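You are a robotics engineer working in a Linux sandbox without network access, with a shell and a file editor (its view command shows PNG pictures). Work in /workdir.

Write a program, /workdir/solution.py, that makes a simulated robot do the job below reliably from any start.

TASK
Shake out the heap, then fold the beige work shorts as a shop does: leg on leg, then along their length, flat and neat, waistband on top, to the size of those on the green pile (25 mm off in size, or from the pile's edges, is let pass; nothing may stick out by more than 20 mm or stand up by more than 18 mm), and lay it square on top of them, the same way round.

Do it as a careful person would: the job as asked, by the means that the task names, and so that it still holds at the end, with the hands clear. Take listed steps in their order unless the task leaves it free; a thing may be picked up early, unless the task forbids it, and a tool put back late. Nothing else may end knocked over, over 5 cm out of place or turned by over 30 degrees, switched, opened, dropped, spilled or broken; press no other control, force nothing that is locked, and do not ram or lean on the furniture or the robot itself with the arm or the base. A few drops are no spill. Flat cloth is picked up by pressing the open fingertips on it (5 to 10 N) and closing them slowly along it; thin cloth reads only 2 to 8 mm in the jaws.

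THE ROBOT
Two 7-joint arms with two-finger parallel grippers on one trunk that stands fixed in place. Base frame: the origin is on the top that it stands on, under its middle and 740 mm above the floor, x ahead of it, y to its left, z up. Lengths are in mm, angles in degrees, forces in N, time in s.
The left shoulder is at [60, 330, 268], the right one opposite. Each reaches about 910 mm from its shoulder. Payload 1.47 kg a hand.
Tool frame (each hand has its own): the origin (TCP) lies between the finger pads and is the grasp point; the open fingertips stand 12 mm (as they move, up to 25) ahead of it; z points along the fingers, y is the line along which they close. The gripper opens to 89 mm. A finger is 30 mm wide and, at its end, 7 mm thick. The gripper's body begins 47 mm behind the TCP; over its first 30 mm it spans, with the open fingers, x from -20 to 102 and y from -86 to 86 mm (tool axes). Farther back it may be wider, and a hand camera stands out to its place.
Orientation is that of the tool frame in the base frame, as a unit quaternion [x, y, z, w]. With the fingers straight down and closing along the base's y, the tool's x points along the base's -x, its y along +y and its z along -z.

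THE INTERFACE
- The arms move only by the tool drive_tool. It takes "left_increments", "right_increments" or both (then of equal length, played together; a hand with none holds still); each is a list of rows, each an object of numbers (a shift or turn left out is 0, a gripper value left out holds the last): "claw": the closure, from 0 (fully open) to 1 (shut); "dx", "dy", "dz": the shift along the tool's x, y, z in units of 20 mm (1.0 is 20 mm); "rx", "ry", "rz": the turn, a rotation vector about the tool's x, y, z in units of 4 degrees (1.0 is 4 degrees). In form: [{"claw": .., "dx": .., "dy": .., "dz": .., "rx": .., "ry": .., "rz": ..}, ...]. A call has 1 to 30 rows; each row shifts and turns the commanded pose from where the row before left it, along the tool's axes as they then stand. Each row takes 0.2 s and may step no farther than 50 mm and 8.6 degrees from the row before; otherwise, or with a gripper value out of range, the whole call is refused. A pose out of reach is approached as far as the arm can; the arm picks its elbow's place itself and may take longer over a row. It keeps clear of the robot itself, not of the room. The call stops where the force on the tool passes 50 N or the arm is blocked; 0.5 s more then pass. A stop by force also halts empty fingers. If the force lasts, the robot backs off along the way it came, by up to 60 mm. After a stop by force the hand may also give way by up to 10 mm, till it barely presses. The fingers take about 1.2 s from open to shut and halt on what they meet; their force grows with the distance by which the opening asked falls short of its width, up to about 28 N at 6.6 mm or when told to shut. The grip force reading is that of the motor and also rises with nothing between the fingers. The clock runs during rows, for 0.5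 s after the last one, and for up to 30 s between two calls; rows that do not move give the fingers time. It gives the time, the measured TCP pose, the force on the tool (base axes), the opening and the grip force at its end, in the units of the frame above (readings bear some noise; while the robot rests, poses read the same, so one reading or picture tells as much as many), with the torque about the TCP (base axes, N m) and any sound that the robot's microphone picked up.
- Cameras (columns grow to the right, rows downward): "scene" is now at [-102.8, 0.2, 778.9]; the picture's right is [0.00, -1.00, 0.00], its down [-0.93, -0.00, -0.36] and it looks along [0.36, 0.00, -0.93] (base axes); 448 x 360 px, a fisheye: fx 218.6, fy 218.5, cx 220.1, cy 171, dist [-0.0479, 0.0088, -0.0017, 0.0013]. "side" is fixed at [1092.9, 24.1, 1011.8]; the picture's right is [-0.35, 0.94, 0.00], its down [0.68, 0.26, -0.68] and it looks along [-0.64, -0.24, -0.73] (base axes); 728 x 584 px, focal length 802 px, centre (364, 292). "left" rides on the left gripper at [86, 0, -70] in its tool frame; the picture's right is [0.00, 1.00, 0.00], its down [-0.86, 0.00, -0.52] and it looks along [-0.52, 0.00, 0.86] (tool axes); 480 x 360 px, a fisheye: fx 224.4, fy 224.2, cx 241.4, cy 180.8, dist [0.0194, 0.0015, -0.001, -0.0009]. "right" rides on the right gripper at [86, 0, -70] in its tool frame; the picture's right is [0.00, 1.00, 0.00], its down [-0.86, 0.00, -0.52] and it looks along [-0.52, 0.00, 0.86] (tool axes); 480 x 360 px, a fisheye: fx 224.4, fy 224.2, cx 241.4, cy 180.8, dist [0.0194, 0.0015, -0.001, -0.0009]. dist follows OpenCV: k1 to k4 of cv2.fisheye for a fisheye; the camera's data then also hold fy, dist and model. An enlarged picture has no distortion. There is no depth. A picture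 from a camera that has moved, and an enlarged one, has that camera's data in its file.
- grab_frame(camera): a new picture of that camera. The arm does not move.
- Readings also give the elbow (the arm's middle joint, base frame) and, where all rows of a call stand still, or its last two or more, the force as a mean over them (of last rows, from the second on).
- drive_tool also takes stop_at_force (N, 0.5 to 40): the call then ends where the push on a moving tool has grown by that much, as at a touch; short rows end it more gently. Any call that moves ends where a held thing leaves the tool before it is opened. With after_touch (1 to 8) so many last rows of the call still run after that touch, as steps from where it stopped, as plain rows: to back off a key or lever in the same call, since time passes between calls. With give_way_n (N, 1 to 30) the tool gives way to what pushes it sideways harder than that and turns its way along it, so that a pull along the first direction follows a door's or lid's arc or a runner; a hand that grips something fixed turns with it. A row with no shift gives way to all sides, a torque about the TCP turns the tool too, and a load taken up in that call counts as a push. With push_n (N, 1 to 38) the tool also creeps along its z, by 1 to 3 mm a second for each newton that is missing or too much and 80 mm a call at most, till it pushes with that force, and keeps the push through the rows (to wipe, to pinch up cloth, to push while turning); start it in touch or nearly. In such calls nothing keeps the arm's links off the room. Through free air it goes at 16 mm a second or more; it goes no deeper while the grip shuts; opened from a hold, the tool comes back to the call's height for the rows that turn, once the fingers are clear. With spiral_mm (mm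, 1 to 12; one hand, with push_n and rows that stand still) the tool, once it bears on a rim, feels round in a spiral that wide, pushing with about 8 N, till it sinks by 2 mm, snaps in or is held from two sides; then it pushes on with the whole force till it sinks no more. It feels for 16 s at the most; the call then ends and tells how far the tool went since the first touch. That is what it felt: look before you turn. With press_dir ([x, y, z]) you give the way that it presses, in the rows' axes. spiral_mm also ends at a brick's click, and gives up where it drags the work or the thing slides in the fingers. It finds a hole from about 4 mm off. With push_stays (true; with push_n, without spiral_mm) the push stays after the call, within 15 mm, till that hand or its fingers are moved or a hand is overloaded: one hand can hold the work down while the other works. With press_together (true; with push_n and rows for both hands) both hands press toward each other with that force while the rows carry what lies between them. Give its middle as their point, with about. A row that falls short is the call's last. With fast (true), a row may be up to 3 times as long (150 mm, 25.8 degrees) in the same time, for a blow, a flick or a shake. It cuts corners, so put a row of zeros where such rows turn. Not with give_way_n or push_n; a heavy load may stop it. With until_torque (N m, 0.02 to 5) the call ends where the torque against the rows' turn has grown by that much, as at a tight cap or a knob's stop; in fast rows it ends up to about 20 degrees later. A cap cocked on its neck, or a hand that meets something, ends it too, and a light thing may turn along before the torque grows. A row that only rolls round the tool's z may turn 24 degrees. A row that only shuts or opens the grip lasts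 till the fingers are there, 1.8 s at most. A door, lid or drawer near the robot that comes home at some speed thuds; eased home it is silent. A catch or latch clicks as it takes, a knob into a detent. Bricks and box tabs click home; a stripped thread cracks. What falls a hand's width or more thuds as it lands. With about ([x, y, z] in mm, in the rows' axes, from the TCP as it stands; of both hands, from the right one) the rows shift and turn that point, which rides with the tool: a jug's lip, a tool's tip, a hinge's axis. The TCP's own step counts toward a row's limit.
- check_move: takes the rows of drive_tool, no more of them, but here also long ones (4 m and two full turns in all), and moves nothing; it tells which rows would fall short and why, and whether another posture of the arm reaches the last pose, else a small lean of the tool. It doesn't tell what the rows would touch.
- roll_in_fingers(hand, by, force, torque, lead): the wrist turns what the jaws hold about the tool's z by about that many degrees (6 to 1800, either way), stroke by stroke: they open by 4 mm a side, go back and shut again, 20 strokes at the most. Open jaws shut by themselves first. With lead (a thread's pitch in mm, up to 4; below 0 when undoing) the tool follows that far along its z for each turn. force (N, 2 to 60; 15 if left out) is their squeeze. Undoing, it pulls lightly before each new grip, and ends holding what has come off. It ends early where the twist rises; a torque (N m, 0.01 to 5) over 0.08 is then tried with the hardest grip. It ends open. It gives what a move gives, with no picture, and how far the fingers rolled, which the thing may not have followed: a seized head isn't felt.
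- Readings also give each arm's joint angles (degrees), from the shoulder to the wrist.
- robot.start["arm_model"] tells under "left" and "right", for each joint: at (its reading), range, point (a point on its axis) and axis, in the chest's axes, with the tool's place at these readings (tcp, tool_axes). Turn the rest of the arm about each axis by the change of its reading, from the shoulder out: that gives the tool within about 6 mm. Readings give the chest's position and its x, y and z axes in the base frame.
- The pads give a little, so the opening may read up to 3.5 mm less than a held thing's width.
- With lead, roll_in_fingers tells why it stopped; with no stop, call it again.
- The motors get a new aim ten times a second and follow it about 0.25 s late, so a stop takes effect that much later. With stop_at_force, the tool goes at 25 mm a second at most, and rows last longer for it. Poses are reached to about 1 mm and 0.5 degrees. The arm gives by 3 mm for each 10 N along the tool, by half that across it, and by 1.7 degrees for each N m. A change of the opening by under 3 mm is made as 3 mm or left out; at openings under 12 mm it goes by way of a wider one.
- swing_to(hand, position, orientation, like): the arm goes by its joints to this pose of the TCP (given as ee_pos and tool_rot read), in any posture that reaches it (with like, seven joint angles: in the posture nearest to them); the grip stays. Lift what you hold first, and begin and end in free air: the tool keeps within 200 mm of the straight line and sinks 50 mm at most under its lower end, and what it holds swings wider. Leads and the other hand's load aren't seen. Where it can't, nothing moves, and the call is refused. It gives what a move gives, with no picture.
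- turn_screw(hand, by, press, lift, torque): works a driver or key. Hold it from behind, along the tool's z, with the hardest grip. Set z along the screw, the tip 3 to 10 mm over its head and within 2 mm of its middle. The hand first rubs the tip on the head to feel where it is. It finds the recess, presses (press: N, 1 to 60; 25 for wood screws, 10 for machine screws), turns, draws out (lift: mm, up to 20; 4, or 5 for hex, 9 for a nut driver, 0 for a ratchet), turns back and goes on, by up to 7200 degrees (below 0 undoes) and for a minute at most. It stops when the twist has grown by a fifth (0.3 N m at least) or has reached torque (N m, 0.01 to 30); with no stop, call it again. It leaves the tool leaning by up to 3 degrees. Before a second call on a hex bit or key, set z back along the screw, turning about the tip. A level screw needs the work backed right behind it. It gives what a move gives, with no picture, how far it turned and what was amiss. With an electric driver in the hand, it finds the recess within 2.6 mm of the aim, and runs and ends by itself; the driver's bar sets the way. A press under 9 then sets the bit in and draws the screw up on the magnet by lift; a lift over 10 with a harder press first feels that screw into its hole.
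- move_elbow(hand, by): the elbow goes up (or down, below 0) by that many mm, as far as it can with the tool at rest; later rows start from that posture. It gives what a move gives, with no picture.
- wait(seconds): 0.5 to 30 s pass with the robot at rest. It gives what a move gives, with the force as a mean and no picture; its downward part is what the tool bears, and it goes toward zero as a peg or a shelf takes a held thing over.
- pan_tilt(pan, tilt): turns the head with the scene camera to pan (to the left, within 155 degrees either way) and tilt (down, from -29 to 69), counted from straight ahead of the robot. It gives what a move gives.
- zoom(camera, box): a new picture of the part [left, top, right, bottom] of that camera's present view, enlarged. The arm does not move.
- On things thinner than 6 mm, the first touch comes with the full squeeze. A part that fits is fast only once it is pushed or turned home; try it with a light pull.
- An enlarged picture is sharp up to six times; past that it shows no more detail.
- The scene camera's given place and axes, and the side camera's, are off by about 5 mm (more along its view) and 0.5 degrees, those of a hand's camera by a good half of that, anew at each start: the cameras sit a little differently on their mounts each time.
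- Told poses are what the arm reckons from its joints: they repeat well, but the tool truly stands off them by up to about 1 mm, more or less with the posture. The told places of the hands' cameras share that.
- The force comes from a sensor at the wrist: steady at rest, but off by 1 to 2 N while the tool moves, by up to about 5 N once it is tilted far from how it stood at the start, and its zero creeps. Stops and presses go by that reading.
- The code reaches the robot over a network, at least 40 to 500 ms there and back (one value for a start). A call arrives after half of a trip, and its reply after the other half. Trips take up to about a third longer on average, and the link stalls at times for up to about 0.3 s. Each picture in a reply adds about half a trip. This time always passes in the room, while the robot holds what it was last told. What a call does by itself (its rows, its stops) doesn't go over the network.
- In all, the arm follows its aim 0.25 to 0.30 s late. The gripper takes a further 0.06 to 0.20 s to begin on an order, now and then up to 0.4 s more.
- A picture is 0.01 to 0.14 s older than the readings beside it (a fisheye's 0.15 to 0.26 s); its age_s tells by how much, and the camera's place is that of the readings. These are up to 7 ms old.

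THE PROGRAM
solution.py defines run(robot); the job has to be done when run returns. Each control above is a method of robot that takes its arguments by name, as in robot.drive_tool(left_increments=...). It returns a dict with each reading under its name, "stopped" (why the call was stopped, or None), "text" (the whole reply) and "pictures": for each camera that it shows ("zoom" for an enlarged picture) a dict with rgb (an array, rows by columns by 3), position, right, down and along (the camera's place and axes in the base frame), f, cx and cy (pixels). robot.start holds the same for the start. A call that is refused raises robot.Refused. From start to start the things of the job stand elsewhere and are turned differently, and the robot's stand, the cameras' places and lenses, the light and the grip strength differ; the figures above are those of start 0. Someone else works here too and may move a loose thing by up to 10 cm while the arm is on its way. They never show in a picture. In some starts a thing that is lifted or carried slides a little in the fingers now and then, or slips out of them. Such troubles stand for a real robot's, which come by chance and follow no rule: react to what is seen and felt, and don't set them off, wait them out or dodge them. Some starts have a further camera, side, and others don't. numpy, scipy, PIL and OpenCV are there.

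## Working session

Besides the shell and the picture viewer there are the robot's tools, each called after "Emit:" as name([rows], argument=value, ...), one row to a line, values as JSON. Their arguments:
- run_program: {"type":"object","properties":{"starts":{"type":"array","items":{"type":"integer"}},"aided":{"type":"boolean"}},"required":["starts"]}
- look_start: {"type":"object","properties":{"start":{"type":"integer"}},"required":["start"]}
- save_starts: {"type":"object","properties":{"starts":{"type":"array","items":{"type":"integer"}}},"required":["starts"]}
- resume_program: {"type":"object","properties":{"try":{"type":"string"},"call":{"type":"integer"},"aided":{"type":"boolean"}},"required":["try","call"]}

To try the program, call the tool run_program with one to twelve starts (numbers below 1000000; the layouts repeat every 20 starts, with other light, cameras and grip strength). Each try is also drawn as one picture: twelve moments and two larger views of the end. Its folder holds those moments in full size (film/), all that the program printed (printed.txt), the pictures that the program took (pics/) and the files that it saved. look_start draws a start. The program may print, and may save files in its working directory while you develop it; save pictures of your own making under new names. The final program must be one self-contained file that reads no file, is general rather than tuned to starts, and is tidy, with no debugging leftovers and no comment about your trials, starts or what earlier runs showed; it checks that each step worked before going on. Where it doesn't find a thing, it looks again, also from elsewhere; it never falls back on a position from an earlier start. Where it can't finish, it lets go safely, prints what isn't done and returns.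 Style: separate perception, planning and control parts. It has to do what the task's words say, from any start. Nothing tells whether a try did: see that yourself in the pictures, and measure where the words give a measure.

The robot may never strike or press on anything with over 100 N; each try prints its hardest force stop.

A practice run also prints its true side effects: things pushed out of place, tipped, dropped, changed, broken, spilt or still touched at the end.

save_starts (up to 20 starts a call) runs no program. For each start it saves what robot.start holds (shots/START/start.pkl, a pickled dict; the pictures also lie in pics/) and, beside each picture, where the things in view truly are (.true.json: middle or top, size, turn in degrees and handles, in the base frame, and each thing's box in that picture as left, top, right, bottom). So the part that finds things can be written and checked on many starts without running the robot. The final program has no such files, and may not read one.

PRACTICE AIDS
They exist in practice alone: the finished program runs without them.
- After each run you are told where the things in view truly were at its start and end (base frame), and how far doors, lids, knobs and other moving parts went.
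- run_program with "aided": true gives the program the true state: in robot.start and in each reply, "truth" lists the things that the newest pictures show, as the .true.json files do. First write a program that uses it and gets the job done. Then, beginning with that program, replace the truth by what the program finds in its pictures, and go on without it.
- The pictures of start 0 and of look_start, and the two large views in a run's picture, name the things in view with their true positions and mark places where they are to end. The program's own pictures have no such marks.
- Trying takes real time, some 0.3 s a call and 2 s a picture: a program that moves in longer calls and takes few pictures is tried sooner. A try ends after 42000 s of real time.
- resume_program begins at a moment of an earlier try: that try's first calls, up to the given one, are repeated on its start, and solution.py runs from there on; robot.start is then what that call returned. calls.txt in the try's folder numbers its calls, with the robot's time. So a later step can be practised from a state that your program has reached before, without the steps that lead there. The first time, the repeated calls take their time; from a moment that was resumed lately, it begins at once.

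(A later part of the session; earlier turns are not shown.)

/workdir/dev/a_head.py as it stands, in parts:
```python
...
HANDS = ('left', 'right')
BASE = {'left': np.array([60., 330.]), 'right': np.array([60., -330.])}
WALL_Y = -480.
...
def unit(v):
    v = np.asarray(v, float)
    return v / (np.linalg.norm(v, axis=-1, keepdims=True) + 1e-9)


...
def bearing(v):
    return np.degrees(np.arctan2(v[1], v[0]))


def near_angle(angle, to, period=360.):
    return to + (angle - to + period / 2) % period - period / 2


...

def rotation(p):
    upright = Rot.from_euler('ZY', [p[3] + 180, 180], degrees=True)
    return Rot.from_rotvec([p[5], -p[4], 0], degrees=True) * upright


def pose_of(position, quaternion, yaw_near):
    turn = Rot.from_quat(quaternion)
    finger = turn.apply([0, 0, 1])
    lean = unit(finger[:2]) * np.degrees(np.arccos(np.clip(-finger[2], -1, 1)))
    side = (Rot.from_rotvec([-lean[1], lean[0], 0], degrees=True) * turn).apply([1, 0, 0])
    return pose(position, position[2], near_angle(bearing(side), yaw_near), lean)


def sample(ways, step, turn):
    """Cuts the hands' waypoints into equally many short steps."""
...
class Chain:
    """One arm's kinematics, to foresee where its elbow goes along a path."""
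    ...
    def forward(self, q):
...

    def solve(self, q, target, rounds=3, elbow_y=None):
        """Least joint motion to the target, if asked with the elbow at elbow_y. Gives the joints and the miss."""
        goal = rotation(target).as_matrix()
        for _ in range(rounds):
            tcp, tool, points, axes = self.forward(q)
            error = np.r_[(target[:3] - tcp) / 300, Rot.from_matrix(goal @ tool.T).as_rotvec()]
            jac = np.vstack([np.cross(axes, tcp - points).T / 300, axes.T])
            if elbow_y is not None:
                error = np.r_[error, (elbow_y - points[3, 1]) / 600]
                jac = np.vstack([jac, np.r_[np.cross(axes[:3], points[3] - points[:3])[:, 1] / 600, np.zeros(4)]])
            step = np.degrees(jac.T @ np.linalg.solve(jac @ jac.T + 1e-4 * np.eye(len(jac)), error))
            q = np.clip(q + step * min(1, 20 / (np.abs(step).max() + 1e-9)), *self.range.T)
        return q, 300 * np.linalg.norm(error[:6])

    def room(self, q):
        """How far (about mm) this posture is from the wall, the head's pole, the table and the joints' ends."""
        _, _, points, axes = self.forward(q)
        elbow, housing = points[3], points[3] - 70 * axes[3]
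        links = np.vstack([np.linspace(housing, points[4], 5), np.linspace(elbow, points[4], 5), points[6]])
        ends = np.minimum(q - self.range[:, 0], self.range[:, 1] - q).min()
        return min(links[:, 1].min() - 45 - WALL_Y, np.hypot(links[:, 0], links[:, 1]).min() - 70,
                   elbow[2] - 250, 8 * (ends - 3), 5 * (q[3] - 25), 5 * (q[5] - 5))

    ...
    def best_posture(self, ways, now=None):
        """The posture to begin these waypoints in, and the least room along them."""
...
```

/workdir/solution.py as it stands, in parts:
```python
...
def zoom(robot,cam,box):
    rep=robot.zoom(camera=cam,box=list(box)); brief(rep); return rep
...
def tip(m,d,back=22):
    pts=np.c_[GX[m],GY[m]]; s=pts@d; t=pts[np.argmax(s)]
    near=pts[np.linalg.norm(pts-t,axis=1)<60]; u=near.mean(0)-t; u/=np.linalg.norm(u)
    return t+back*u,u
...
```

```bash
cd /workdir; python3 - <<'E'
s=open('dev/a_head.py').read()
s=s.replace('''def rotation(p):''','''def reach(hand, xy, z, yaw, lean=(0., 0.)):
    """That pose, with the fingers leaning to or from the shoulder as much as the arm needs to get there."""
    out = np.asarray(xy, float) - BASE[hand]
    given = np.dot(lean, unit(out))
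    extra = np.array(sorted(np.arange(-45., 91 - given), key=abs))
    sin, cos = np.sin(np.radians(given + extra)), np.cos(np.radians(given + extra))
    wrist = np.hypot(np.linalg.norm(out) - 247 * sin - 76 * cos, z - 268 + 247 * cos - 76 * sin)
    strain = np.maximum(0, np.maximum(wrist - 612, 200 - wrist))
    return pose(xy, z, yaw, lean + extra[np.argmin(strain)] * unit(out))


def rotation(p):''')
s=s.replace('''        _, _, points, axes = self.forward(q)
        elbow, housing''','''        tcp, tool, points, axes = self.forward(q)
        hand = tcp + HAND_OUTLINE @ tool.T
        elbow, housing''')
s=s.replace("elbow[2] - 250, 8 * (ends - 3), 5 * (q[3] - 25), 5 * (q[5] - 5))","hand[:, 1].min() - WALL_Y - 10, elbow[2] - 200, 8 * (ends - 3), 5 * (q[3] - 25), 5 * (q[5] - 5))")
s=s.replace("SEED =","HAND_OUTLINE = np.array([[0, 86, -60], [0, -86, -60], [115, 25, -70], [115, -25, -70]])\nSEED =")
open('dev/a_head.py','w').write(s)
E
cat > dev/b_see.py <<'E'


# ---------------------------------------------------------------- perception

ORIGIN = np.array([40., -500.])
GRID = np.stack(np.meshgrid(np.arange(760.), np.arange(1260.), indexing='ij'), -1) + ORIGIN
TINTS = {'table': (-.25, .22), 'beige': (.17, -.39), 'green': (-.18, -.3), 'grey': (0, -.02), 'yellow': (.2, -1.5),
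         'wood': (.55, -.45)}


def camera_axes(picture):
    return np.array([picture['right'], picture['down'], picture['along']])


def project(picture, xy, z):
    points = np.concatenate([xy, np.full_like(xy[..., :1], z)], -1)
    q = (points - picture['position']) @ camera_axes(picture).T
    if picture.get('model') == 'fisheye':
        radius = np.hypot(q[..., 0], q[..., 1]) + 1e-9
        angle = np.arctan2(radius, q[..., 2])
        scale = angle * np.polyval([*picture['dist'][::-1], 1], angle ** 2) / radius
    else:
        scale = 1 / np.maximum(q[..., 2], 1e-3)
    return np.stack([picture['cx'] + picture['f'] * scale * q[..., 0],
                     picture['cy'] + picture.get('fy', picture['f']) * scale * q[..., 1]], -1)


def plan_view(pictures, z):
    """The pictures laid on the level z, 1 mm a pixel; later ones cover earlier ones."""
    view = np.zeros((*GRID.shape[:2], 3), np.float32)
    best = np.full(GRID.shape[:2], -1.)
    for i, picture in enumerate(pictures):
        uv = project(picture, GRID, z).astype(np.float32)
        rows, columns = picture['rgb'].shape[:2]
        inside = np.minimum(np.minimum(uv[..., 0], columns - 1 - uv[..., 0]), np.minimum(uv[..., 1], rows - 1 - uv[..., 1]))
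        rank = np.where(inside > 1, inside + 1000 * (i > 0), -1)
        warped = cv2.remap(picture['rgb'], uv[..., 0], uv[..., 1], cv2.INTER_CUBIC)
        view[rank > best] = warped[rank > best]
        best = np.maximum(best, rank)
    return view


def at(image, xy):
    """The image's values at these places of the table."""
    index = np.moveaxis(np.asarray(xy) - ORIGIN, -1, 0)
    return ndi.map_coordinates(np.asarray(image, np.float32), index, order=1, mode='nearest')


def sort_colours(view):
    """A mask for each tint, after taking out the colour cast by the blue table."""
    light = np.log(cv2.GaussianBlur(view, (0, 0), 1.2) + 4)
    tint = light[..., [0, 2]] - light[..., 1:2]
    lit = view.max(-1) > 22
    blue = lit & (tint[..., 1] - tint[..., 0] > .25)
    if blue.sum() > 5000:
        tint -= np.clip(np.median(tint[blue], 0) - TINTS['table'], -.15, .15) * .7
    weight = np.array([1.5, 1], np.float32)
    nearest = np.argmin([np.linalg.norm((tint - np.float32(t)) * weight, axis=-1) for t in TINTS.values()], 0)
    return {name: lit & (nearest == i) for i, name in enumerate(TINTS)}


def disc(radius):
    return cv2.getStructuringElement(cv2.MORPH_ELLIPSE, (2 * radius + 1,) * 2)


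def largest(mask, within=True):
    mask = cv2.morphologyEx(mask.astype(np.uint8), cv2.MORPH_OPEN, disc(3))
    mask = cv2.morphologyEx(mask, cv2.MORPH_CLOSE, disc(2))
    labels, count = ndi.label(mask)
    if count == 0:
        return mask > 0
    sizes = ndi.sum(mask & within, labels, np.arange(1, count + 1))
    return ndi.binary_fill_holes(labels == 1 + np.argmax(sizes))


def far_edge(table):
    """How far ahead the table's top ends."""
    band = (GRID[0, :, 1] > -440) & (GRID[0, :, 1] < 400)
    share = table[:, band].mean(1)
    return GRID[np.flatnonzero(ndi.minimum_filter1d(share, 5) > .1).max(initial=0), 0, 0] + 3


def outline(mask):
    """The mask's rim in steps of 1 mm, counter-clockwise."""
    rim = max(cv2.findContours(mask.astype(np.uint8), cv2.RETR_EXTERNAL, cv2.CHAIN_APPROX_NONE)[0], key=len)
    rim = ndi.gaussian_filter1d(rim[:, 0, ::-1] + ORIGIN, 2, axis=0, mode='wrap')
    if np.sum(rim[:, 0] * np.roll(rim[:, 1], -1) - rim[:, 1] * np.roll(rim[:, 0], -1)) < 0:
        rim = rim[::-1]
    rim = np.vstack([rim, rim[:1]])
    along = np.r_[0, np.cumsum(np.linalg.norm(np.diff(rim, axis=0), axis=1))]
    return np.stack([np.interp(np.arange(along[-1]), along, rim[:, k]) for k in (0, 1)], -1)


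class Corner:
    """A corner of the outline: its tip, its two edges' directions and the way into the cloth."""

    def __init__(self, rim, index):
        self.index = index
        arms = [rim[(index + sense * np.arange(6, 32)) % len(rim)] for sense in (1, -1)]
        self.edges = [unit(arm[-8:].mean(0) - arm[:8].mean(0)) for arm in arms]
        self.angle = np.degrees(np.arccos(np.clip(self.edges[0] @ self.edges[1], -1, 1)))
        self.inward = unit(arms[0].mean(0) + arms[1].mean(0) - 2 * rim[index])
        self.tip = rim[index] - 2 * self.inward


def corners(rim):
    ahead, behind = unit(np.roll(rim, -18, 0) - rim), unit(rim - np.roll(rim, 18, 0))
    bend = np.degrees(np.arctan2(behind[:, 0] * ahead[:, 1] - behind[:, 1] * ahead[:, 0], np.sum(ahead * behind, 1)))
    peaks = (bend > 35) & (bend == ndi.maximum_filter1d(bend, 41, mode='wrap'))
    return [Corner(rim, i) for i in np.flatnonzero(peaks)]
E
cat > dev/c_arms.py <<'E'


# ---------------------------------------------------------------- control

class Setback(Exception):
    """A step did not go as it should."""


class Arms:
    def __init__(self, robot):
        self.robot, self.state = robot, robot.start
        self.chains = {hand: Chain(hand, robot.start) for hand in HANDS}
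        self.holding = set()

    def read(self, hand, name):
        return np.array(self.state[f'{hand}_{name}'], float)

    def pose(self, hand, yaw_near=None):
        if yaw_near is None:
            yaw_near = self.chains[hand].yaw_guess(self.read(hand, 'joint angles'))
        return pose_of(self.read(hand, 'ee_pos'), self.read(hand, 'tool_rot'), yaw_near)

    def call(self, name, **arguments):
        try:
            self.state = getattr(self.robot, name)(**arguments)
        except self.robot.Refused as refusal:
            raise Setback(f'{name} was refused: {refusal}')
        return self.state['stopped']

    def check_hold(self):
        for hand in self.holding:
            if self.read(hand, 'width') < 1:
                raise Setback(f'the {hand} hand has lost the shorts')

    def rows(self, hand, path, claw):
        place, turn, rows = self.read(hand, 'ee_pos'), Rot.from_quat(self.read(hand, 'tool_rot')), []
        for target in path:
            shift = turn.inv().apply(target[:3] - place) / 20
            spin = (turn.inv() * rotation(target)).as_rotvec(degrees=True) / 4
            rows.append(dict(zip(('dx', 'dy', 'dz', 'rx', 'ry', 'rz'), map(float, (*shift, *spin)))))
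            place, turn = target[:3], rotation(target)
        if claw is not None:
            rows[0]['claw'] = float(claw)
        return rows

    def move(self, goals, step=45., turn=8., opening=None, **options):
        """Straight legs through each hand's waypoints, played together. True if a touch that was asked for ended it."""
        paths = sample({hand: np.vstack([self.pose(hand), ways]) for hand, ways in goals.items()}, step, turn)
        claw = None if opening is None else 1 - opening / 89
        for first in range(0, len(next(iter(paths.values()))), 30):
            parts = {hand: path[first:first + 30] for hand, path in paths.items()}
            rows = {f'{hand}_increments': self.rows(hand, part, claw) for hand, part in parts.items()}
            stopped = self.call('drive_tool', **rows, **options)
            self.check_hold()
            if stopped and 'stop_at_force' in options and 'as was asked' in stopped:
                return True
            if stopped:
                raise Setback(stopped)
            for hand, part in parts.items():
                if np.linalg.norm(part[-1][:3] - self.read(hand, 'ee_pos')) > 15:
                    raise Setback(f'the {hand} arm fell short')
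        return False

    def begin(self, hand, ways):
        """Goes through free air to the first waypoint, in the posture that suits all of them."""
        joints, _ = self.chains[hand].best_posture(ways, self.read(hand, 'joint angles'))
        stopped = self.call('swing_to', hand=hand, position=ways[0][:3].tolist(),
                            orientation=rotation(ways[0]).as_quat().tolist(), like=joints.tolist())
        if stopped:
            raise Setback(stopped)
        self.check_hold()

    def jaws(self, openings):
        self.call('drive_tool', **{f'{hand}_increments': [{'claw': float(1 - mm / 89)}] for hand, mm in openings.items()})

    def pinch(self, spots, opening, force=7):
        """Presses the open fingertips on the cloth at these poses and closes them along it."""
        self.move({hand: [spot] for hand, spot in spots.items()}, opening=opening)
        rows = [{'claw': 1 - opening / 89}] * 4 + [{'claw': 1.}]
        self.call('drive_tool', push_n=force, **{f'{hand}_increments': rows for hand in spots})
        self.move({hand: [self.pose(hand) + [0, 0, 8, 0, 0, 0]] for hand in spots})
        self.holding |= set(spots)
        self.tighten()

    def tighten(self):
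        """Jaws that have halted before their full squeeze are eased and shut again."""
        for _ in range(3):
            self.check_hold()
            weak = [hand for hand in self.holding if self.read(hand, 'grasp_force') < 14]
            if not weak:
                return
            self.jaws({hand: self.read(hand, 'width') + 3 for hand in weak})
            self.jaws({hand: 0 for hand in weak})

    def release(self, hands=HANDS, opening=30):
        self.holding -= set(hands)
        self.jaws({hand: opening for hand in hands})

    def rise(self, hands=HANDS, z=220):
        low = {hand: self.pose(hand) for hand in hands if self.pose(hand)[2] < z - 10}
        if low:
            self.move({hand: [reach(hand, p[:2], z, p[3], p[4:])] for hand, p in low.items()})
E
python3 - <<'E'
s=open('/workdir/dev/a_head.py').read()
s=s.replace('''    def solve(self''','''    def yaw_guess(self, q):
        """The hand's yaw, counted on past half a turn as the last joint is."""
        tcp, tool, _, _ = self.forward(np.r_[q[:6], 0])
        untwisted = pose_of(tcp, Rot.from_matrix(tool).as_quat(), bearing(tcp[:2] - BASE[self.hand]))
        return untwisted[3] + (q[6] if self.hand == 'left' else -q[6])

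    def solve(self''')
open('/workdir/dev/a_head.py','w').write(s)
E
cat > dev/z_debug.py <<'E'


import time, pickle
T0=time.time(); LOG=open('log.txt','w'); np.set_printoptions(precision=1,suppress=True,linewidth=200)
def log(*a): print(*a,file=LOG,flush=True)
_call=Arms.call
def call(self,name,**k):
    st=_call(self,name,**k)
    log('t=%.1f r=%.0f %s'%(self.state['clock'],time.time()-T0,name[:5]),*['%s%s F%s w%.1f g%.0f m%.0f'%(h[0].upper(),np.round(self.pose(h)).astype(int).tolist(),self.read(h,'contact_force'),self.read(h,'width'),self.read(h,'grasp_force'),self.chains[h].room(self.read(h,'joint angles'))) for h in HANDS],(st or '')[:100])
    return st
Arms.call=call
def truth(rep,name='beige'):
    t=[t for t in rep.get('truth',[]) or [] if name in t['name']]
    return t[0] if t else None
def brief(rep):
    t=truth(rep)
    if t: log('   own',np.array(t['own_corners']).astype(int).tolist(),'neck',t['neck'],'open',t['lies_open'],'top',t['top_z'])
    return t
NS=[0]
def keep(view,info=None):
    NS[0]+=1; cv2.imwrite('view%02d.png'%NS[0],np.clip(view,0,255).astype(np.uint8)[::-1,::-1,::-1]); pickle.dump(info,open('view%02d.pkl'%NS[0],'wb'))
E
cat > dev/d_job.py <<'E'


# ---------------------------------------------------------------- planning

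PARK = {'left': pose((330, 470), 400, 0), 'right': pose((500, -330), 450, 0)}
LOOKOUT = pose((335, -110), 500, 0, (15, 0))


def other(hand):
    return HANDS[hand == 'left']


class Scene:
    """The shorts on the table, as one look from above shows them."""

    def __init__(self, pictures):
        self.view = plan_view(pictures, 5)
        colours = sort_colours(self.view)
        self.edge = far_edge(colours['table'])
        self.cloth = largest(colours['beige'], GRID[..., 0] < self.edge - 10)
        self.points = GRID[self.cloth]
        if len(self.points) < 10000:
            raise Setback('the shorts are not in sight')
        self.rim = outline(self.cloth)
        self.corners = corners(self.rim)


def tiles(picture, points, size=430):
    """Boxes in the picture whose enlargements cover these places of the table."""
    low, high = points.min(0) - 25, points.max(0) + 25
    cuts = [np.linspace(a, b, 1 + int(np.ceil((b - a) / size))) for a, b in zip(low, high)]
    rows, columns = picture['rgb'].shape[:2]
    for xs in zip(cuts[0], cuts[0][1:]):
        for ys in zip(cuts[1], cuts[1][1:]):
            uv = project(picture, np.array([[x, y] for x in xs for y in ys]), 5)
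            box = np.clip([uv.min(0) - 3, uv.max(0) + 3], 0, [columns, rows])
            if (box[1] - box[0]).min() > 20:
                yield box.ravel().round().astype(int).tolist()


class Job:
    def __init__(self, robot):
        self.robot, self.arms = robot, Arms(robot)

    def park(self, hand):
        if np.linalg.norm(self.arms.pose(hand) - PARK[hand]) > 10:
            self.arms.begin(hand, [PARK[hand]])

    def survey(self):
        self.arms.rise()
        self.park('left')
        self.arms.begin('right', [LOOKOUT])
        self.arms.call('wait', seconds=.5)
        self.seen = self.robot.grab_frame(camera='right')
        wide = self.seen['pictures']['right']
        close = [self.robot.zoom(camera='right', box=box)['pictures']['zoom'] for box in tiles(wide, Scene([wide]).points)]
        return Scene([wide, *close])

    def choose_grip(self, hands, xy, closing, later=lambda hand, yaw: []):
        """The hand and yaw with most room to pinch at xy along a closing direction: (room, hand, waypoints)."""
        options = []
        for hand in hands:
            natural = bearing(xy - BASE[hand])
            first = near_angle(bearing(closing) + 90, natural, 180)
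            for yaw in (first, first - 180 * np.sign(first - natural)):
                ways = [reach(hand, xy, z, yaw) for z in (200, 38)]
                room = self.arms.chains[hand].best_posture(ways + later(hand, yaw))[1]
                options.append((min(room, 50) - 3 * np.linalg.norm(ways[1][4:]), hand, ways + later(hand, yaw)))
        return max(options, key=lambda option: option[0])
E
cat > dev/x_exp.py <<'E'

def trail(job,scene,c,V):
    a=job.arms; xy=c.tip+12*c.inward
    room,h,ways=job.choose_grip(HANDS,xy,c.inward,lambda h,yaw:[reach(h,(xy+[400,-100])/2,400,yaw)])
    log('grip',h,room,xy,ways[0],'V',V,'inward',bearing(c.inward))
    job.park(other(h)); a.begin(h,ways); a.pinch({h:ways[1]},36); a.move({h:[reach(h,xy,150,ways[0][3]),ways[2]]})
    s=1 if h=='right' else -1; yaw=near_angle(90 if V==2 else 0,a.pose(h)[3],180)
    if abs(yaw)>100: yaw-=180*np.sign(yaw)
    y=lambda v: -85+s*v
    hang=reach(h,(420,-60),720,yaw,(25,25*s))
    W={0:[(400,y(215),560),(400,y(-215),50)],1:[(400,y(215),560),(400,y(235),330),(400,y(125),120),(400,y(-215),50)],3:[(scene.edge-20,y(100),520),(scene.edge+10,y(130),300),(scene.edge,y(130),70),(340,y(-200),50)]}[1 if V==2 else V]
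    W=[reach(h,w[:2],w[2],yaw) for w in W]; first=reach(h,ways[2][:2],400,yaw)
    a.begin(h,[first,hang]+W); a.move({h:[hang]})
    a.move({h:[hang-[0,0,70,0,0,0],hang]*2},step=100,fast=True); a.call('wait',seconds=.5)
    brief(job.robot.zoom(camera='scene',box=[110,10,370,270]))
    a.move({h:W}); a.release([h])
def run(robot):
    job=Job(robot); a=job.arms; robot.pan_tilt(pan=0,tilt=40)
    V0=int(truth(robot.start)['centre'][0])%4
    for k in range(4):
        try:
            sc=job.survey(); t=brief(job.seen); keep(sc.view,dict(t=t,V=(V0+k-1)%4,edge=sc.edge,green=truth(job.seen,'green')))
            if k==3: break
            own=np.array(t['own_corners'])
            cs=[c for c in sc.corners if c.tip[0]<sc.edge-15 and c.tip[1]>-400]
            d=[min(np.linalg.norm(c.tip-own[j,:2])+(j==2)*8*(k==0) for j in ((2,3) if k<2 else (0,1))) for c in cs]; c=cs[int(np.argmin(d))]; log('corner',c.tip,c.angle,'d',min(d))
            trail(job,sc,c,(V0+k)%4)
        except Setback as e:
            log('SETBACK',e); a.release()
E
cat > dev/mk.sh <<'E'
#!/bin/bash
cd /workdir/dev; cat a_head.py b_see.py c_arms.py d_job.py z_debug.py ${1:-x_exp.py} > ../solution.py; python3 -m pyflakes ../solution.py 2>/dev/null | head; python3 -c "import ast;ast.parse(open('../solution.py').read())"
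E
chmod +x dev/mk.sh; dev/mk.sh; sed 's/if k==3: break/break/' solution.py > tmp/s.py; cp tmp/s.py solution.py
```

```text
(no output)
```

Emit:
run_program(starts=[0,1,2,4,5,7,9,11,12,15,17,19], aided=true)

```text
start 0: the program ran to its end; ended at 10 s after 6 calls; force stops 0; side effects: none; picture: runs/014_start0/film.png
truly, at the start (base frame, mm): beige work shorts middle [409.0, -185.0, 30.0], its own corners (two of the hem, then the upper outer ends) [[458.0, -198.0, 1.0], [464.0, -87.0, 1.0], [350.0, -54.0, 4.0], [312.0, -192.0, 3.0]], the middle of its top edge [394.0, -102.0, 1.0], 19% lying open
truly, at the end (base frame, mm): beige work shorts middle [409.0, -185.0, 30.0], its own corners (two of the hem, then the upper outer ends) [[458.0, -198.0, 1.0], [464.0, -87.0, 1.0], [350.0, -54.0, 4.0], [312.0, -192.0, 3.0]], the middle of its top edge [394.0, -102.0, 1.0], 19% lying open; folded green shorts middle [455.0, 492.0, 24.0], turned 93.0 degrees; duster middle [216.0, 554.0, 19.0], its own corners [[298.0, 500.0, 4.0], [230.0, 561.0, 1.0], [246.0, 602.0, 25.0], [134.0, 445.0, 2.0]], 28% lying open; folded green shorts middle [463.0, 492.0, 8.0], turned 90.0 degrees

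start 1: the program ran to its end; ended at 12 s after 6 calls; force stops 0; side effects: none; picture: runs/014_start1/film.png
truly, at the start (base frame, mm): beige work shorts middle [344.0, -260.0, 30.0], its own corners (two of the hem, then the upper outer ends) [[394.0, -266.0, 1.0], [384.0, -155.0, 1.0], [267.0, -138.0, 4.0], [248.0, -281.0, 3.0]], the middle of its top edge [317.0, -180.0, 1.0], 19% lying open
truly, at the end (base frame, mm): beige work shorts middle [344.0, -260.0, 30.0], its own corners (two of the hem, then the upper outer ends) [[394.0, -266.0, 1.0], [384.0, -155.0, 1.0], [267.0, -138.0, 4.0], [248.0, -281.0, 3.0]], the middle of its top edge [317.0, -180.0, 1.0], 19% lying open; folded green shorts middle [385.0, 450.0, 24.0], turned 85.0 degrees; folded green shorts middle [392.0, 445.0, 8.0], turned 82.0 degrees; duster middle [116.0, 554.0, 19.0], its own corners [[198.0, 500.0, 4.0], [130.0, 561.0, 1.0], [146.0, 602.0, 25.0], [34.0, 445.0, 2.0]], 28% lying open

start 2: the program ran to its end; ended at 11 s after 6 calls; force stops 0; side effects: none; picture: runs/014_start2/film.png
truly, at the start (base frame, mm): beige work shorts middle [338.0, -270.0, 30.0], its own corners (two of the hem, then the upper outer ends) [[388.0, -273.0, 1.0], [369.0, -163.0, 1.0], [251.0, -155.0, 4.0], [244.0, -299.0, 3.0]], the middle of its top edge [304.0, -193.0, 1.0], 19% lying open
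truly, at the end (base frame, mm): beige work shorts middle [338.0, -270.0, 30.0], its own corners (two of the hem, then the upper outer ends) [[388.0, -273.0, 1.0], [369.0, -163.0, 1.0], [251.0, -155.0, 4.0], [244.0, -299.0, 3.0]], the middle of its top edge [304.0, -193.0, 1.0], 19% lying open; folded green shorts middle [390.0, 431.0, 24.0], turned 95.0 degrees; folded green shorts middle [397.0, 430.0, 8.0], turned 92.0 degrees; duster middle [116.0, 554.0, 19.0], its own corners [[198.0, 500.0, 4.0], [130.0, 561.0, 1.0], [146.0, 602.0, 25.0], [34.0, 445.0, 2.0]], 28% lying open

start 4: the program ran to its end; ended at 12 s after 6 calls; force stops 0; side effects: none; picture: runs/014_start4/film.png
truly, at the start (base frame, mm): beige work shorts middle [516.0, -269.0, 30.0], its own corners (two of the hem, then the upper outer ends) [[565.0, -280.0, 1.0], [564.0, -168.0, 1.0], [449.0, -142.0, 4.0], [419.0, -283.0, 3.0]], the middle of its top edge [495.0, -188.0, 1.0], 19% lying open
truly, at the end (base frame, mm): beige work shorts middle [516.0, -269.0, 30.0], its own corners (two of the hem, then the upper outer ends) [[565.0, -280.0, 1.0], [564.0, -168.0, 1.0], [449.0, -142.0, 4.0], [419.0, -283.0, 3.0]], the middle of its top edge [495.0, -188.0, 1.0], 19% lying open; folded green shorts middle [465.0, 500.0, 24.0], turned 97.0 degrees; duster middle [216.0, 554.0, 19.0], its own corners [[298.0, 500.0, 4.0], [230.0, 561.0, 1.0], [246.0, 603.0, 25.0], [134.0, 445.0, 2.0]], 28% lying open; folded green shorts middle [471.0, 498.0, 8.0], turned 95.0 degrees

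start 5: the program ran to its end; ended at 9 s after 6 calls; force stops 0; side effects: none; picture: runs/014_start5/film.png
truly, at the start (base frame, mm): beige work shorts middle [480.0, -251.0, 30.0], its own corners (two of the hem, then the upper outer ends) [[523.0, -277.0, 1.0], [560.0, -172.0, 1.0], [460.0, -109.0, 4.0], [385.0, -231.0, 3.0]], the middle of its top edge [489.0, -167.0, 1.0], 19% lying open
truly, at the end (base frame, mm): beige work shorts middle [480.0, -251.0, 30.0], its own corners (two of the hem, then the upper outer ends) [[523.0, -277.0, 1.0], [560.0, -172.0, 1.0], [460.0, -109.0, 4.0], [385.0, -231.0, 3.0]], the middle of its top edge [489.0, -167.0, 1.0], 19% lying open; duster middle [216.0, 554.0, 19.0], its own corners [[298.0, 500.0, 4.0], [230.0, 561.0, 1.0], [246.0, 603.0, 25.0], [134.0, 445.0, 2.0]], 28% lying open; folded green shorts middle [486.0, 466.0, 24.0], turned 90.0 degrees; folded green shorts middle [494.0, 468.0, 8.0], turned 88.0 degrees

start 7: the program ran to its end; ended at 9 s after 6 calls; force stops 0; side effects: none; picture: runs/014_start7/film.png
truly, at the start (base frame, mm): beige work shorts middle [451.0, -267.0, 30.0], its own corners (two of the hem, then the upper outer ends) [[499.0, -255.0, 1.0], [451.0, -154.0, 1.0], [335.0, -181.0, 4.0], [369.0, -320.0, 3.0]], the middle of its top edge [397.0, -201.0, 1.0], 19% lying open
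truly, at the end (base frame, mm): beige work shorts middle [451.0, -267.0, 30.0], its own corners (two of the hem, then the upper outer ends) [[499.0, -255.0, 1.0], [451.0, -154.0, 1.0], [335.0, -181.0, 4.0], [369.0, -320.0, 3.0]], the middle of its top edge [397.0, -201.0, 1.0], 19% lying open; duster middle [216.0, 554.0, 19.0], its own corners [[298.0, 500.0, 4.0], [230.0, 561.0, 1.0], [246.0, 603.0, 25.0], [134.0, 445.0, 2.0]], 28% lying open; folded green shorts middle [474.0, 388.0, 24.0], turned 93.0 degrees; folded green shorts middle [482.0, 389.0, 8.0], turned 90.0 degrees

start 9: the program ran to its end; ended at 10 s after 6 calls; force stops 0; side effects: none; picture: runs/014_start9/film.png
truly, at the start (base frame, mm): beige work shorts middle [374.0, -209.0, 30.0], its own corners (two of the hem, then the upper outer ends) [[424.0, -211.0, 1.0], [403.0, -101.0, 1.0], [285.0, -96.0, 4.0], [281.0, -240.0, 3.0]], the middle of its top edge [339.0, -133.0, 1.0], 19% lying open
truly, at the end (base frame, mm): beige work shorts middle [374.0, -209.0, 30.0], its own corners (two of the hem, then the upper outer ends) [[424.0, -211.0, 1.0], [403.0, -101.0, 1.0], [285.0, -96.0, 4.0], [281.0, -240.0, 3.0]], the middle of its top edge [339.0, -133.0, 1.0], 19% lying open; folded green shorts middle [368.0, 475.0, 24.0], turned 88.0 degrees; folded green shorts middle [376.0, 474.0, 8.0], turned 85.0 degrees; duster middle [116.0, 554.0, 19.0], its own corners [[198.0, 500.0, 4.0], [130.0, 561.0, 1.0], [146.0, 603.0, 25.0], [34.0, 445.0, 2.0]], 28% lying open

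start 11: the program ran to its end; ended at 11 s after 6 calls; force stops 0; side effects: none; picture: runs/014_start11/film.png
truly, at the start (base frame, mm): beige work shorts middle [375.0, -180.0, 30.0], its own corners (two of the hem, then the upper outer ends) [[420.0, -200.0, 1.0], [444.0, -91.0, 1.0], [337.0, -41.0, 4.0], [277.0, -172.0, 3.0]], the middle of its top edge [372.0, -96.0, 1.0], 19% lying open
truly, at the end (base frame, mm): beige work shorts middle [375.0, -180.0, 30.0], its own corners (two of the hem, then the upper outer ends) [[420.0, -200.0, 1.0], [444.0, -91.0, 1.0], [337.0, -41.0, 4.0], [277.0, -172.0, 3.0]], the middle of its top edge [372.0, -96.0, 1.0], 19% lying open; folded green shorts middle [421.0, 422.0, 24.0], turned 91.0 degrees; folded green shorts middle [429.0, 424.0, 8.0], turned 88.0 degrees; duster middle [166.0, 554.0, 19.0], its own corners [[248.0, 500.0, 4.0], [180.0, 561.0, 1.0], [196.0, 602.0, 25.0], [84.0, 445.0, 2.0]], 28% lying open

start 12: the program ran to its end; ended at 10 s after 6 calls; force stops 0; side effects: none; picture: runs/014_start12/film.png
truly, at the start (base frame, mm): beige work shorts middle [394.0, -250.0, 30.0], its own corners (two of the hem, then the upper outer ends) [[443.0, -239.0, 1.0], [398.0, -137.0, 1.0], [282.0, -159.0, 4.0], [311.0, -300.0, 3.0]], the middle of its top edge [343.0, -183.0, 1.0], 19% lying open
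truly, at the end (base frame, mm): beige work shorts middle [394.0, -250.0, 30.0], its own corners (two of the hem, then the upper outer ends) [[443.0, -239.0, 1.0], [398.0, -137.0, 1.0], [282.0, -159.0, 4.0], [311.0, -300.0, 3.0]], the middle of its top edge [343.0, -183.0, 1.0], 19% lying open; folded green shorts middle [405.0, 449.0, 24.0], turned 91.0 degrees; folded green shorts middle [413.0, 451.0, 8.0], turned 88.0 degrees; duster middle [116.0, 554.0, 19.0], its own corners [[198.0, 500.0, 4.0], [130.0, 561.0, 1.0], [146.0, 602.0, 25.0], [34.0, 445.0, 2.0]], 28% lying open

start 15: the program ran to its end; ended at 12 s after 6 calls; force stops 0; side effects: none; picture: runs/014_start15/film.png
truly, at the start (base frame, mm): beige work shorts middle [311.0, -196.0, 30.0], its own corners (two of the hem, then the upper outer ends) [[361.0, -200.0, 1.0], [346.0, -89.0, 1.0], [228.0, -79.0, 4.0], [217.0, -222.0, 3.0]], the middle of its top edge [280.0, -118.0, 1.0], 19% lying open
truly, at the end (base frame, mm): beige work shorts middle [311.0, -196.0, 30.0], its own corners (two of the hem, then the upper outer ends) [[361.0, -200.0, 1.0], [346.0, -89.0, 1.0], [228.0, -79.0, 4.0], [217.0, -222.0, 3.0]], the middle of its top edge [280.0, -118.0, 1.0], 19% lying open; folded green shorts middle [372.0, 500.0, 24.0], turned 100.0 degrees; folded green shorts middle [378.0, 496.0, 8.0], turned 98.0 degrees; duster middle [116.0, 554.0, 19.0], its own corners [[198.0, 500.0, 4.0], [130.0, 561.0, 1.0], [146.0, 602.0, 25.0], [34.0, 445.0, 2.0]], 28% lying open

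start 17: the program ran to its end; ended at 11 s after 6 calls; force stops 0; side effects: none; picture: runs/014_start17/film.png
truly, at the start (base frame, mm): beige work shorts middle [336.0, -176.0, 30.0], its own corners (two of the hem, then the upper outer ends) [[385.0, -187.0, 1.0], [385.0, -75.0, 1.0], [270.0, -48.0, 4.0], [239.0, -189.0, 3.0]], the middle of its top edge [316.0, -94.0, 1.0], 19% lying open
truly, at the end (base frame, mm): beige work shorts middle [336.0, -176.0, 30.0], its own corners (two of the hem, then the upper outer ends) [[385.0, -187.0, 1.0], [385.0, -75.0, 1.0], [270.0, -48.0, 4.0], [239.0, -189.0, 3.0]], the middle of its top edge [316.0, -94.0, 1.0], 19% lying open; folded green shorts middle [366.0, 461.0, 24.0], turned 94.0 degrees; folded green shorts middle [374.0, 461.0, 8.0], turned 92.0 degrees; duster middle [116.0, 554.0, 19.0], its own corners [[198.0, 500.0, 4.0], [130.0, 561.0, 1.0], [146.0, 603.0, 25.0], [34.0, 445.0, 2.0]], 28% lying open

start 19: the program ran to its end; ended at 12 s after 6 calls; force stops 0; side effects: none; picture: runs/014_start19/film.png
truly, at the start (base frame, mm): beige work shorts middle [321.0, -200.0, 30.0], its own corners (two of the hem, then the upper outer ends) [[369.0, -188.0, 1.0], [320.0, -87.0, 1.0], [205.0, -114.0, 4.0], [239.0, -254.0, 3.0]], the middle of its top edge [267.0, -135.0, 1.0], 19% lying open
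truly, at the end (base frame, mm): beige work shorts middle [321.0, -200.0, 30.0], its own corners (two of the hem, then the upper outer ends) [[369.0, -188.0, 1.0], [320.0, -87.0, 1.0], [205.0, -114.0, 4.0], [239.0, -254.0, 3.0]], the middle of its top edge [267.0, -135.0, 1.0], 19% lying open; folded green shorts middle [390.0, 433.0, 24.0], turned 97.0 degrees; folded green shorts middle [397.0, 430.0, 8.0], turned 95.0 degrees; duster middle [116.0, 554.0, 19.0], its own corners [[198.0, 500.0, 4.0], [130.0, 561.0, 1.0], [146.0, 602.0, 25.0], [34.0, 445.0, 2.0]], 28% lying open
```

```bash
cd /workdir; cat > dev/v.py <<'E'
import sys,pickle,glob; sys.path.insert(0,'/workdir/dev')
src=''.join(open('/workdir/dev/'+f).read() for f in ('a_head.py','b_see.py','c_arms.py','d_job.py')); exec(src)
def load(f):
    view=cv2.imread(f)[::-1,::-1,::-1].astype(np.float32); return view,pickle.load(open(f[:-4]+'.pkl','rb'))
def px(xy): return (int(round(1259-(xy[1]+500))),int(round(759-(xy[0]-40))))
def sheet(ims,cols,out='/workdir/tmp/m.png'):
    H=max(i.shape[0] for i in ims);W=max(i.shape[1] for i in ims); M=np.zeros(((len(ims)+cols-1)//cols*H,cols*W,3),np.uint8)
    for k,i in enumerate(ims): M[k//cols*H:k//cols*H+i.shape[0],k%cols*W:k%cols*W+i.shape[1]]=i
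    cv2.imwrite(out,M)
def scene_of(view):
    global plan_view
    plan_view=lambda *a: view
    return Scene([])
def show(f,box=(120,720,-480,330),scale=.55,extra=None):
    view,info=load(f); im=np.ascontiguousarray(view[::-1,::-1,::-1]).astype(np.uint8); lab=f.split('/')[-2][4:].replace('start','s')+' '+f[-6:-4]
    try:
        sc=scene_of(view)
        for p in sc.rim[::3]: im[px(p)[::-1]]=(0,0,255)
        if extra: lab+=extra(sc,im,info)
        else:
            for c in sc.corners: cv2.line(im,px(c.tip),px(c.tip-20*c.inward),(255,255,255),2)
        cv2.line(im,px((sc.edge,700)),px((sc.edge,-480)),(255,255,0),1)
    except Setback as e: lab+=str(e)
    if info and info.get('t'):
        for j,p in enumerate(info['t']['own_corners']): cv2.circle(im,px(p),7,(0,255,0) if j>1 else (255,0,255),2)
        lab+=' %s o%.2f'%(info.get('V',''),info['t']['lies_open'])
    a,b=px((box[1],box[3])),px((box[0],box[2])); im=cv2.resize(im[a[1]:b[1],a[0]:b[0]],None,fx=scale,fy=scale,interpolation=cv2.INTER_AREA)
    cv2.putText(im,lab,(4,14),0,.45,(0,255,255),1); return im
if __name__=='__main__':
    cols=int(sys.argv[1]); sheet([show(f,scale=float(sys.argv[2])) for f in sys.argv[3:]],cols)
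E
python3 dev/v.py 4 .55 runs/014*/view01.png; tail -n 4 runs/014_start0/log.txt
```

```text
t=4.5 r=4 swing L[330, 470, 400, 0, 0, 0] F[-0.1  0.1  0.2] w88.8 g0 m145 R[440, -466, 369, -180, 0, 0] F[ 0.1 -0.1  0. ] w88.8 g0 m-83 
t=8.0 r=6 swing L[330, 470, 400, 0, 0, 0] F[ 0.  -0.2  0.3] w88.8 g0 m145 R[335, -110, 500, 0, 15, 0] F[ 0.4 -0.2  0.1] w88.8 g0 m107 
t=9.1 r=8 wait L[330, 470, 400, 0, 0, 0] F[-0.1  0.   0.3] w88.8 g0 m145 R[335, -110, 500, 0, 15, 0] F[ 0.2 -0.1  0.2] w88.8 g0 m107 
   own [[458, -198, 1], [464, -87, 1], [350, -54, 4], [312, -192, 3]] neck [394.0, -102.0, 1.0] open 0.19 top 111.0
```

View /workdir/tmp/m.png

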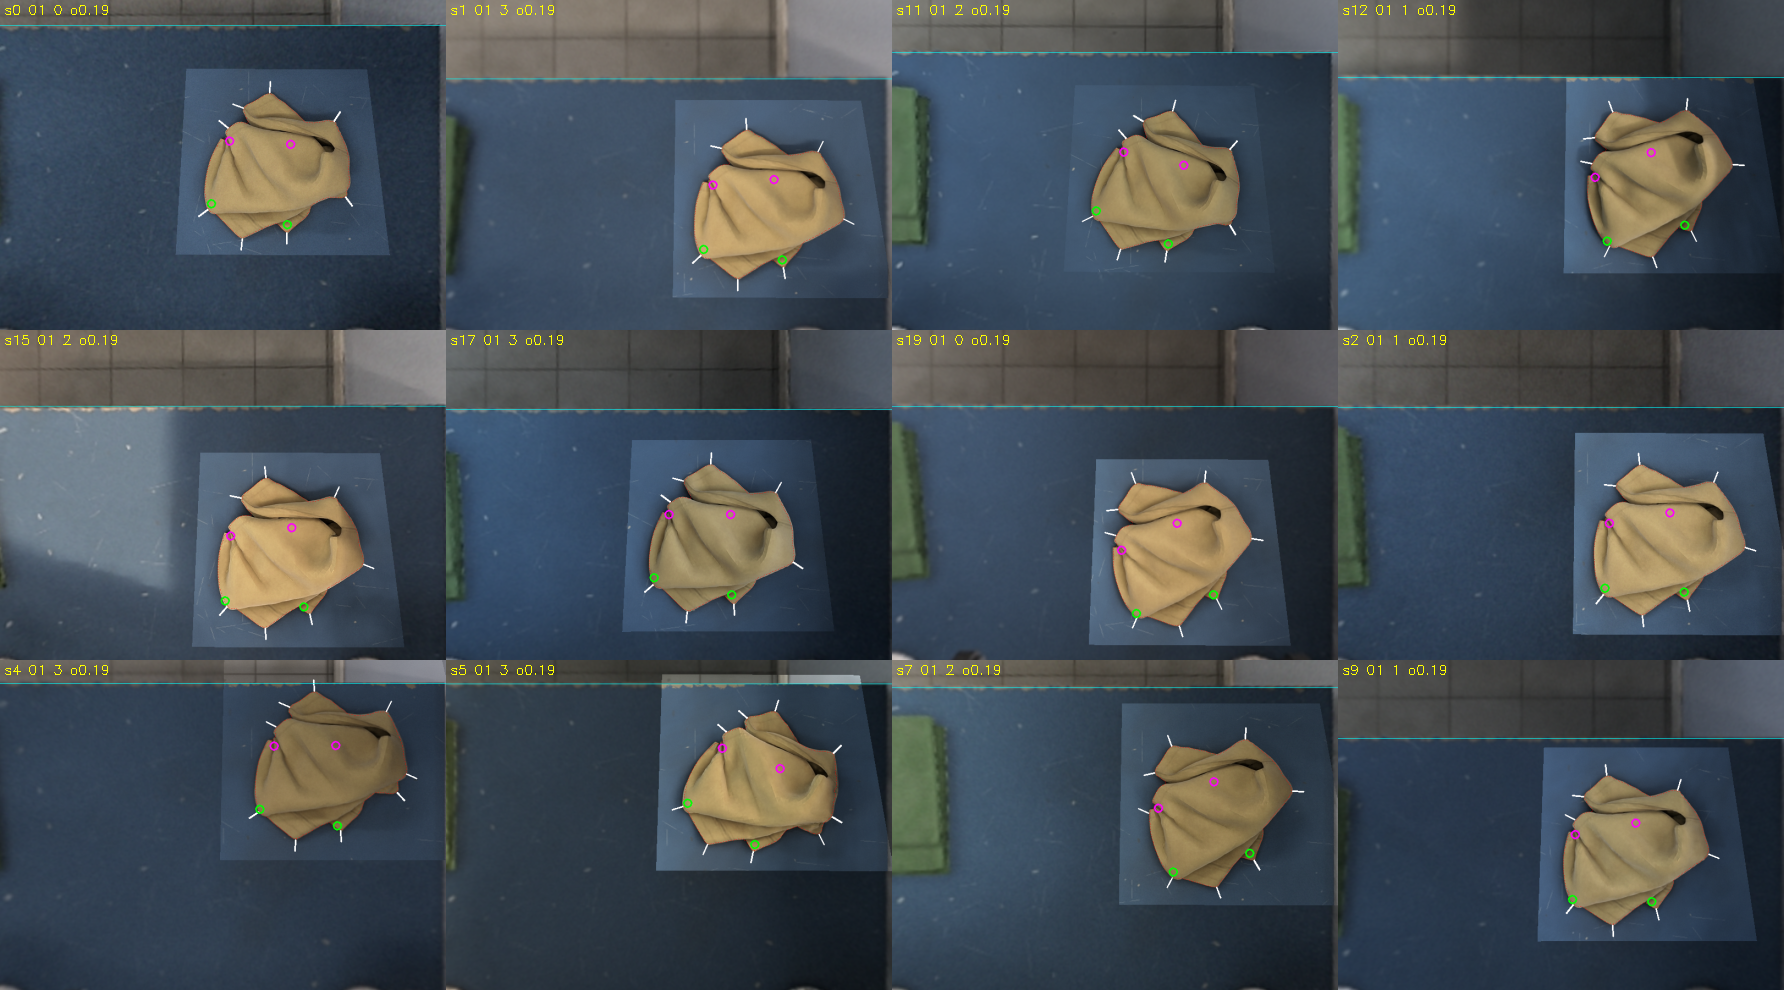

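```bash
cd /workdir; sed -i 's/+(j==2)\*8\*(k==0)/+(j==2)*50*(k==0)/' dev/x_exp.py; dev/mk.sh
```

```text
(no output)
```

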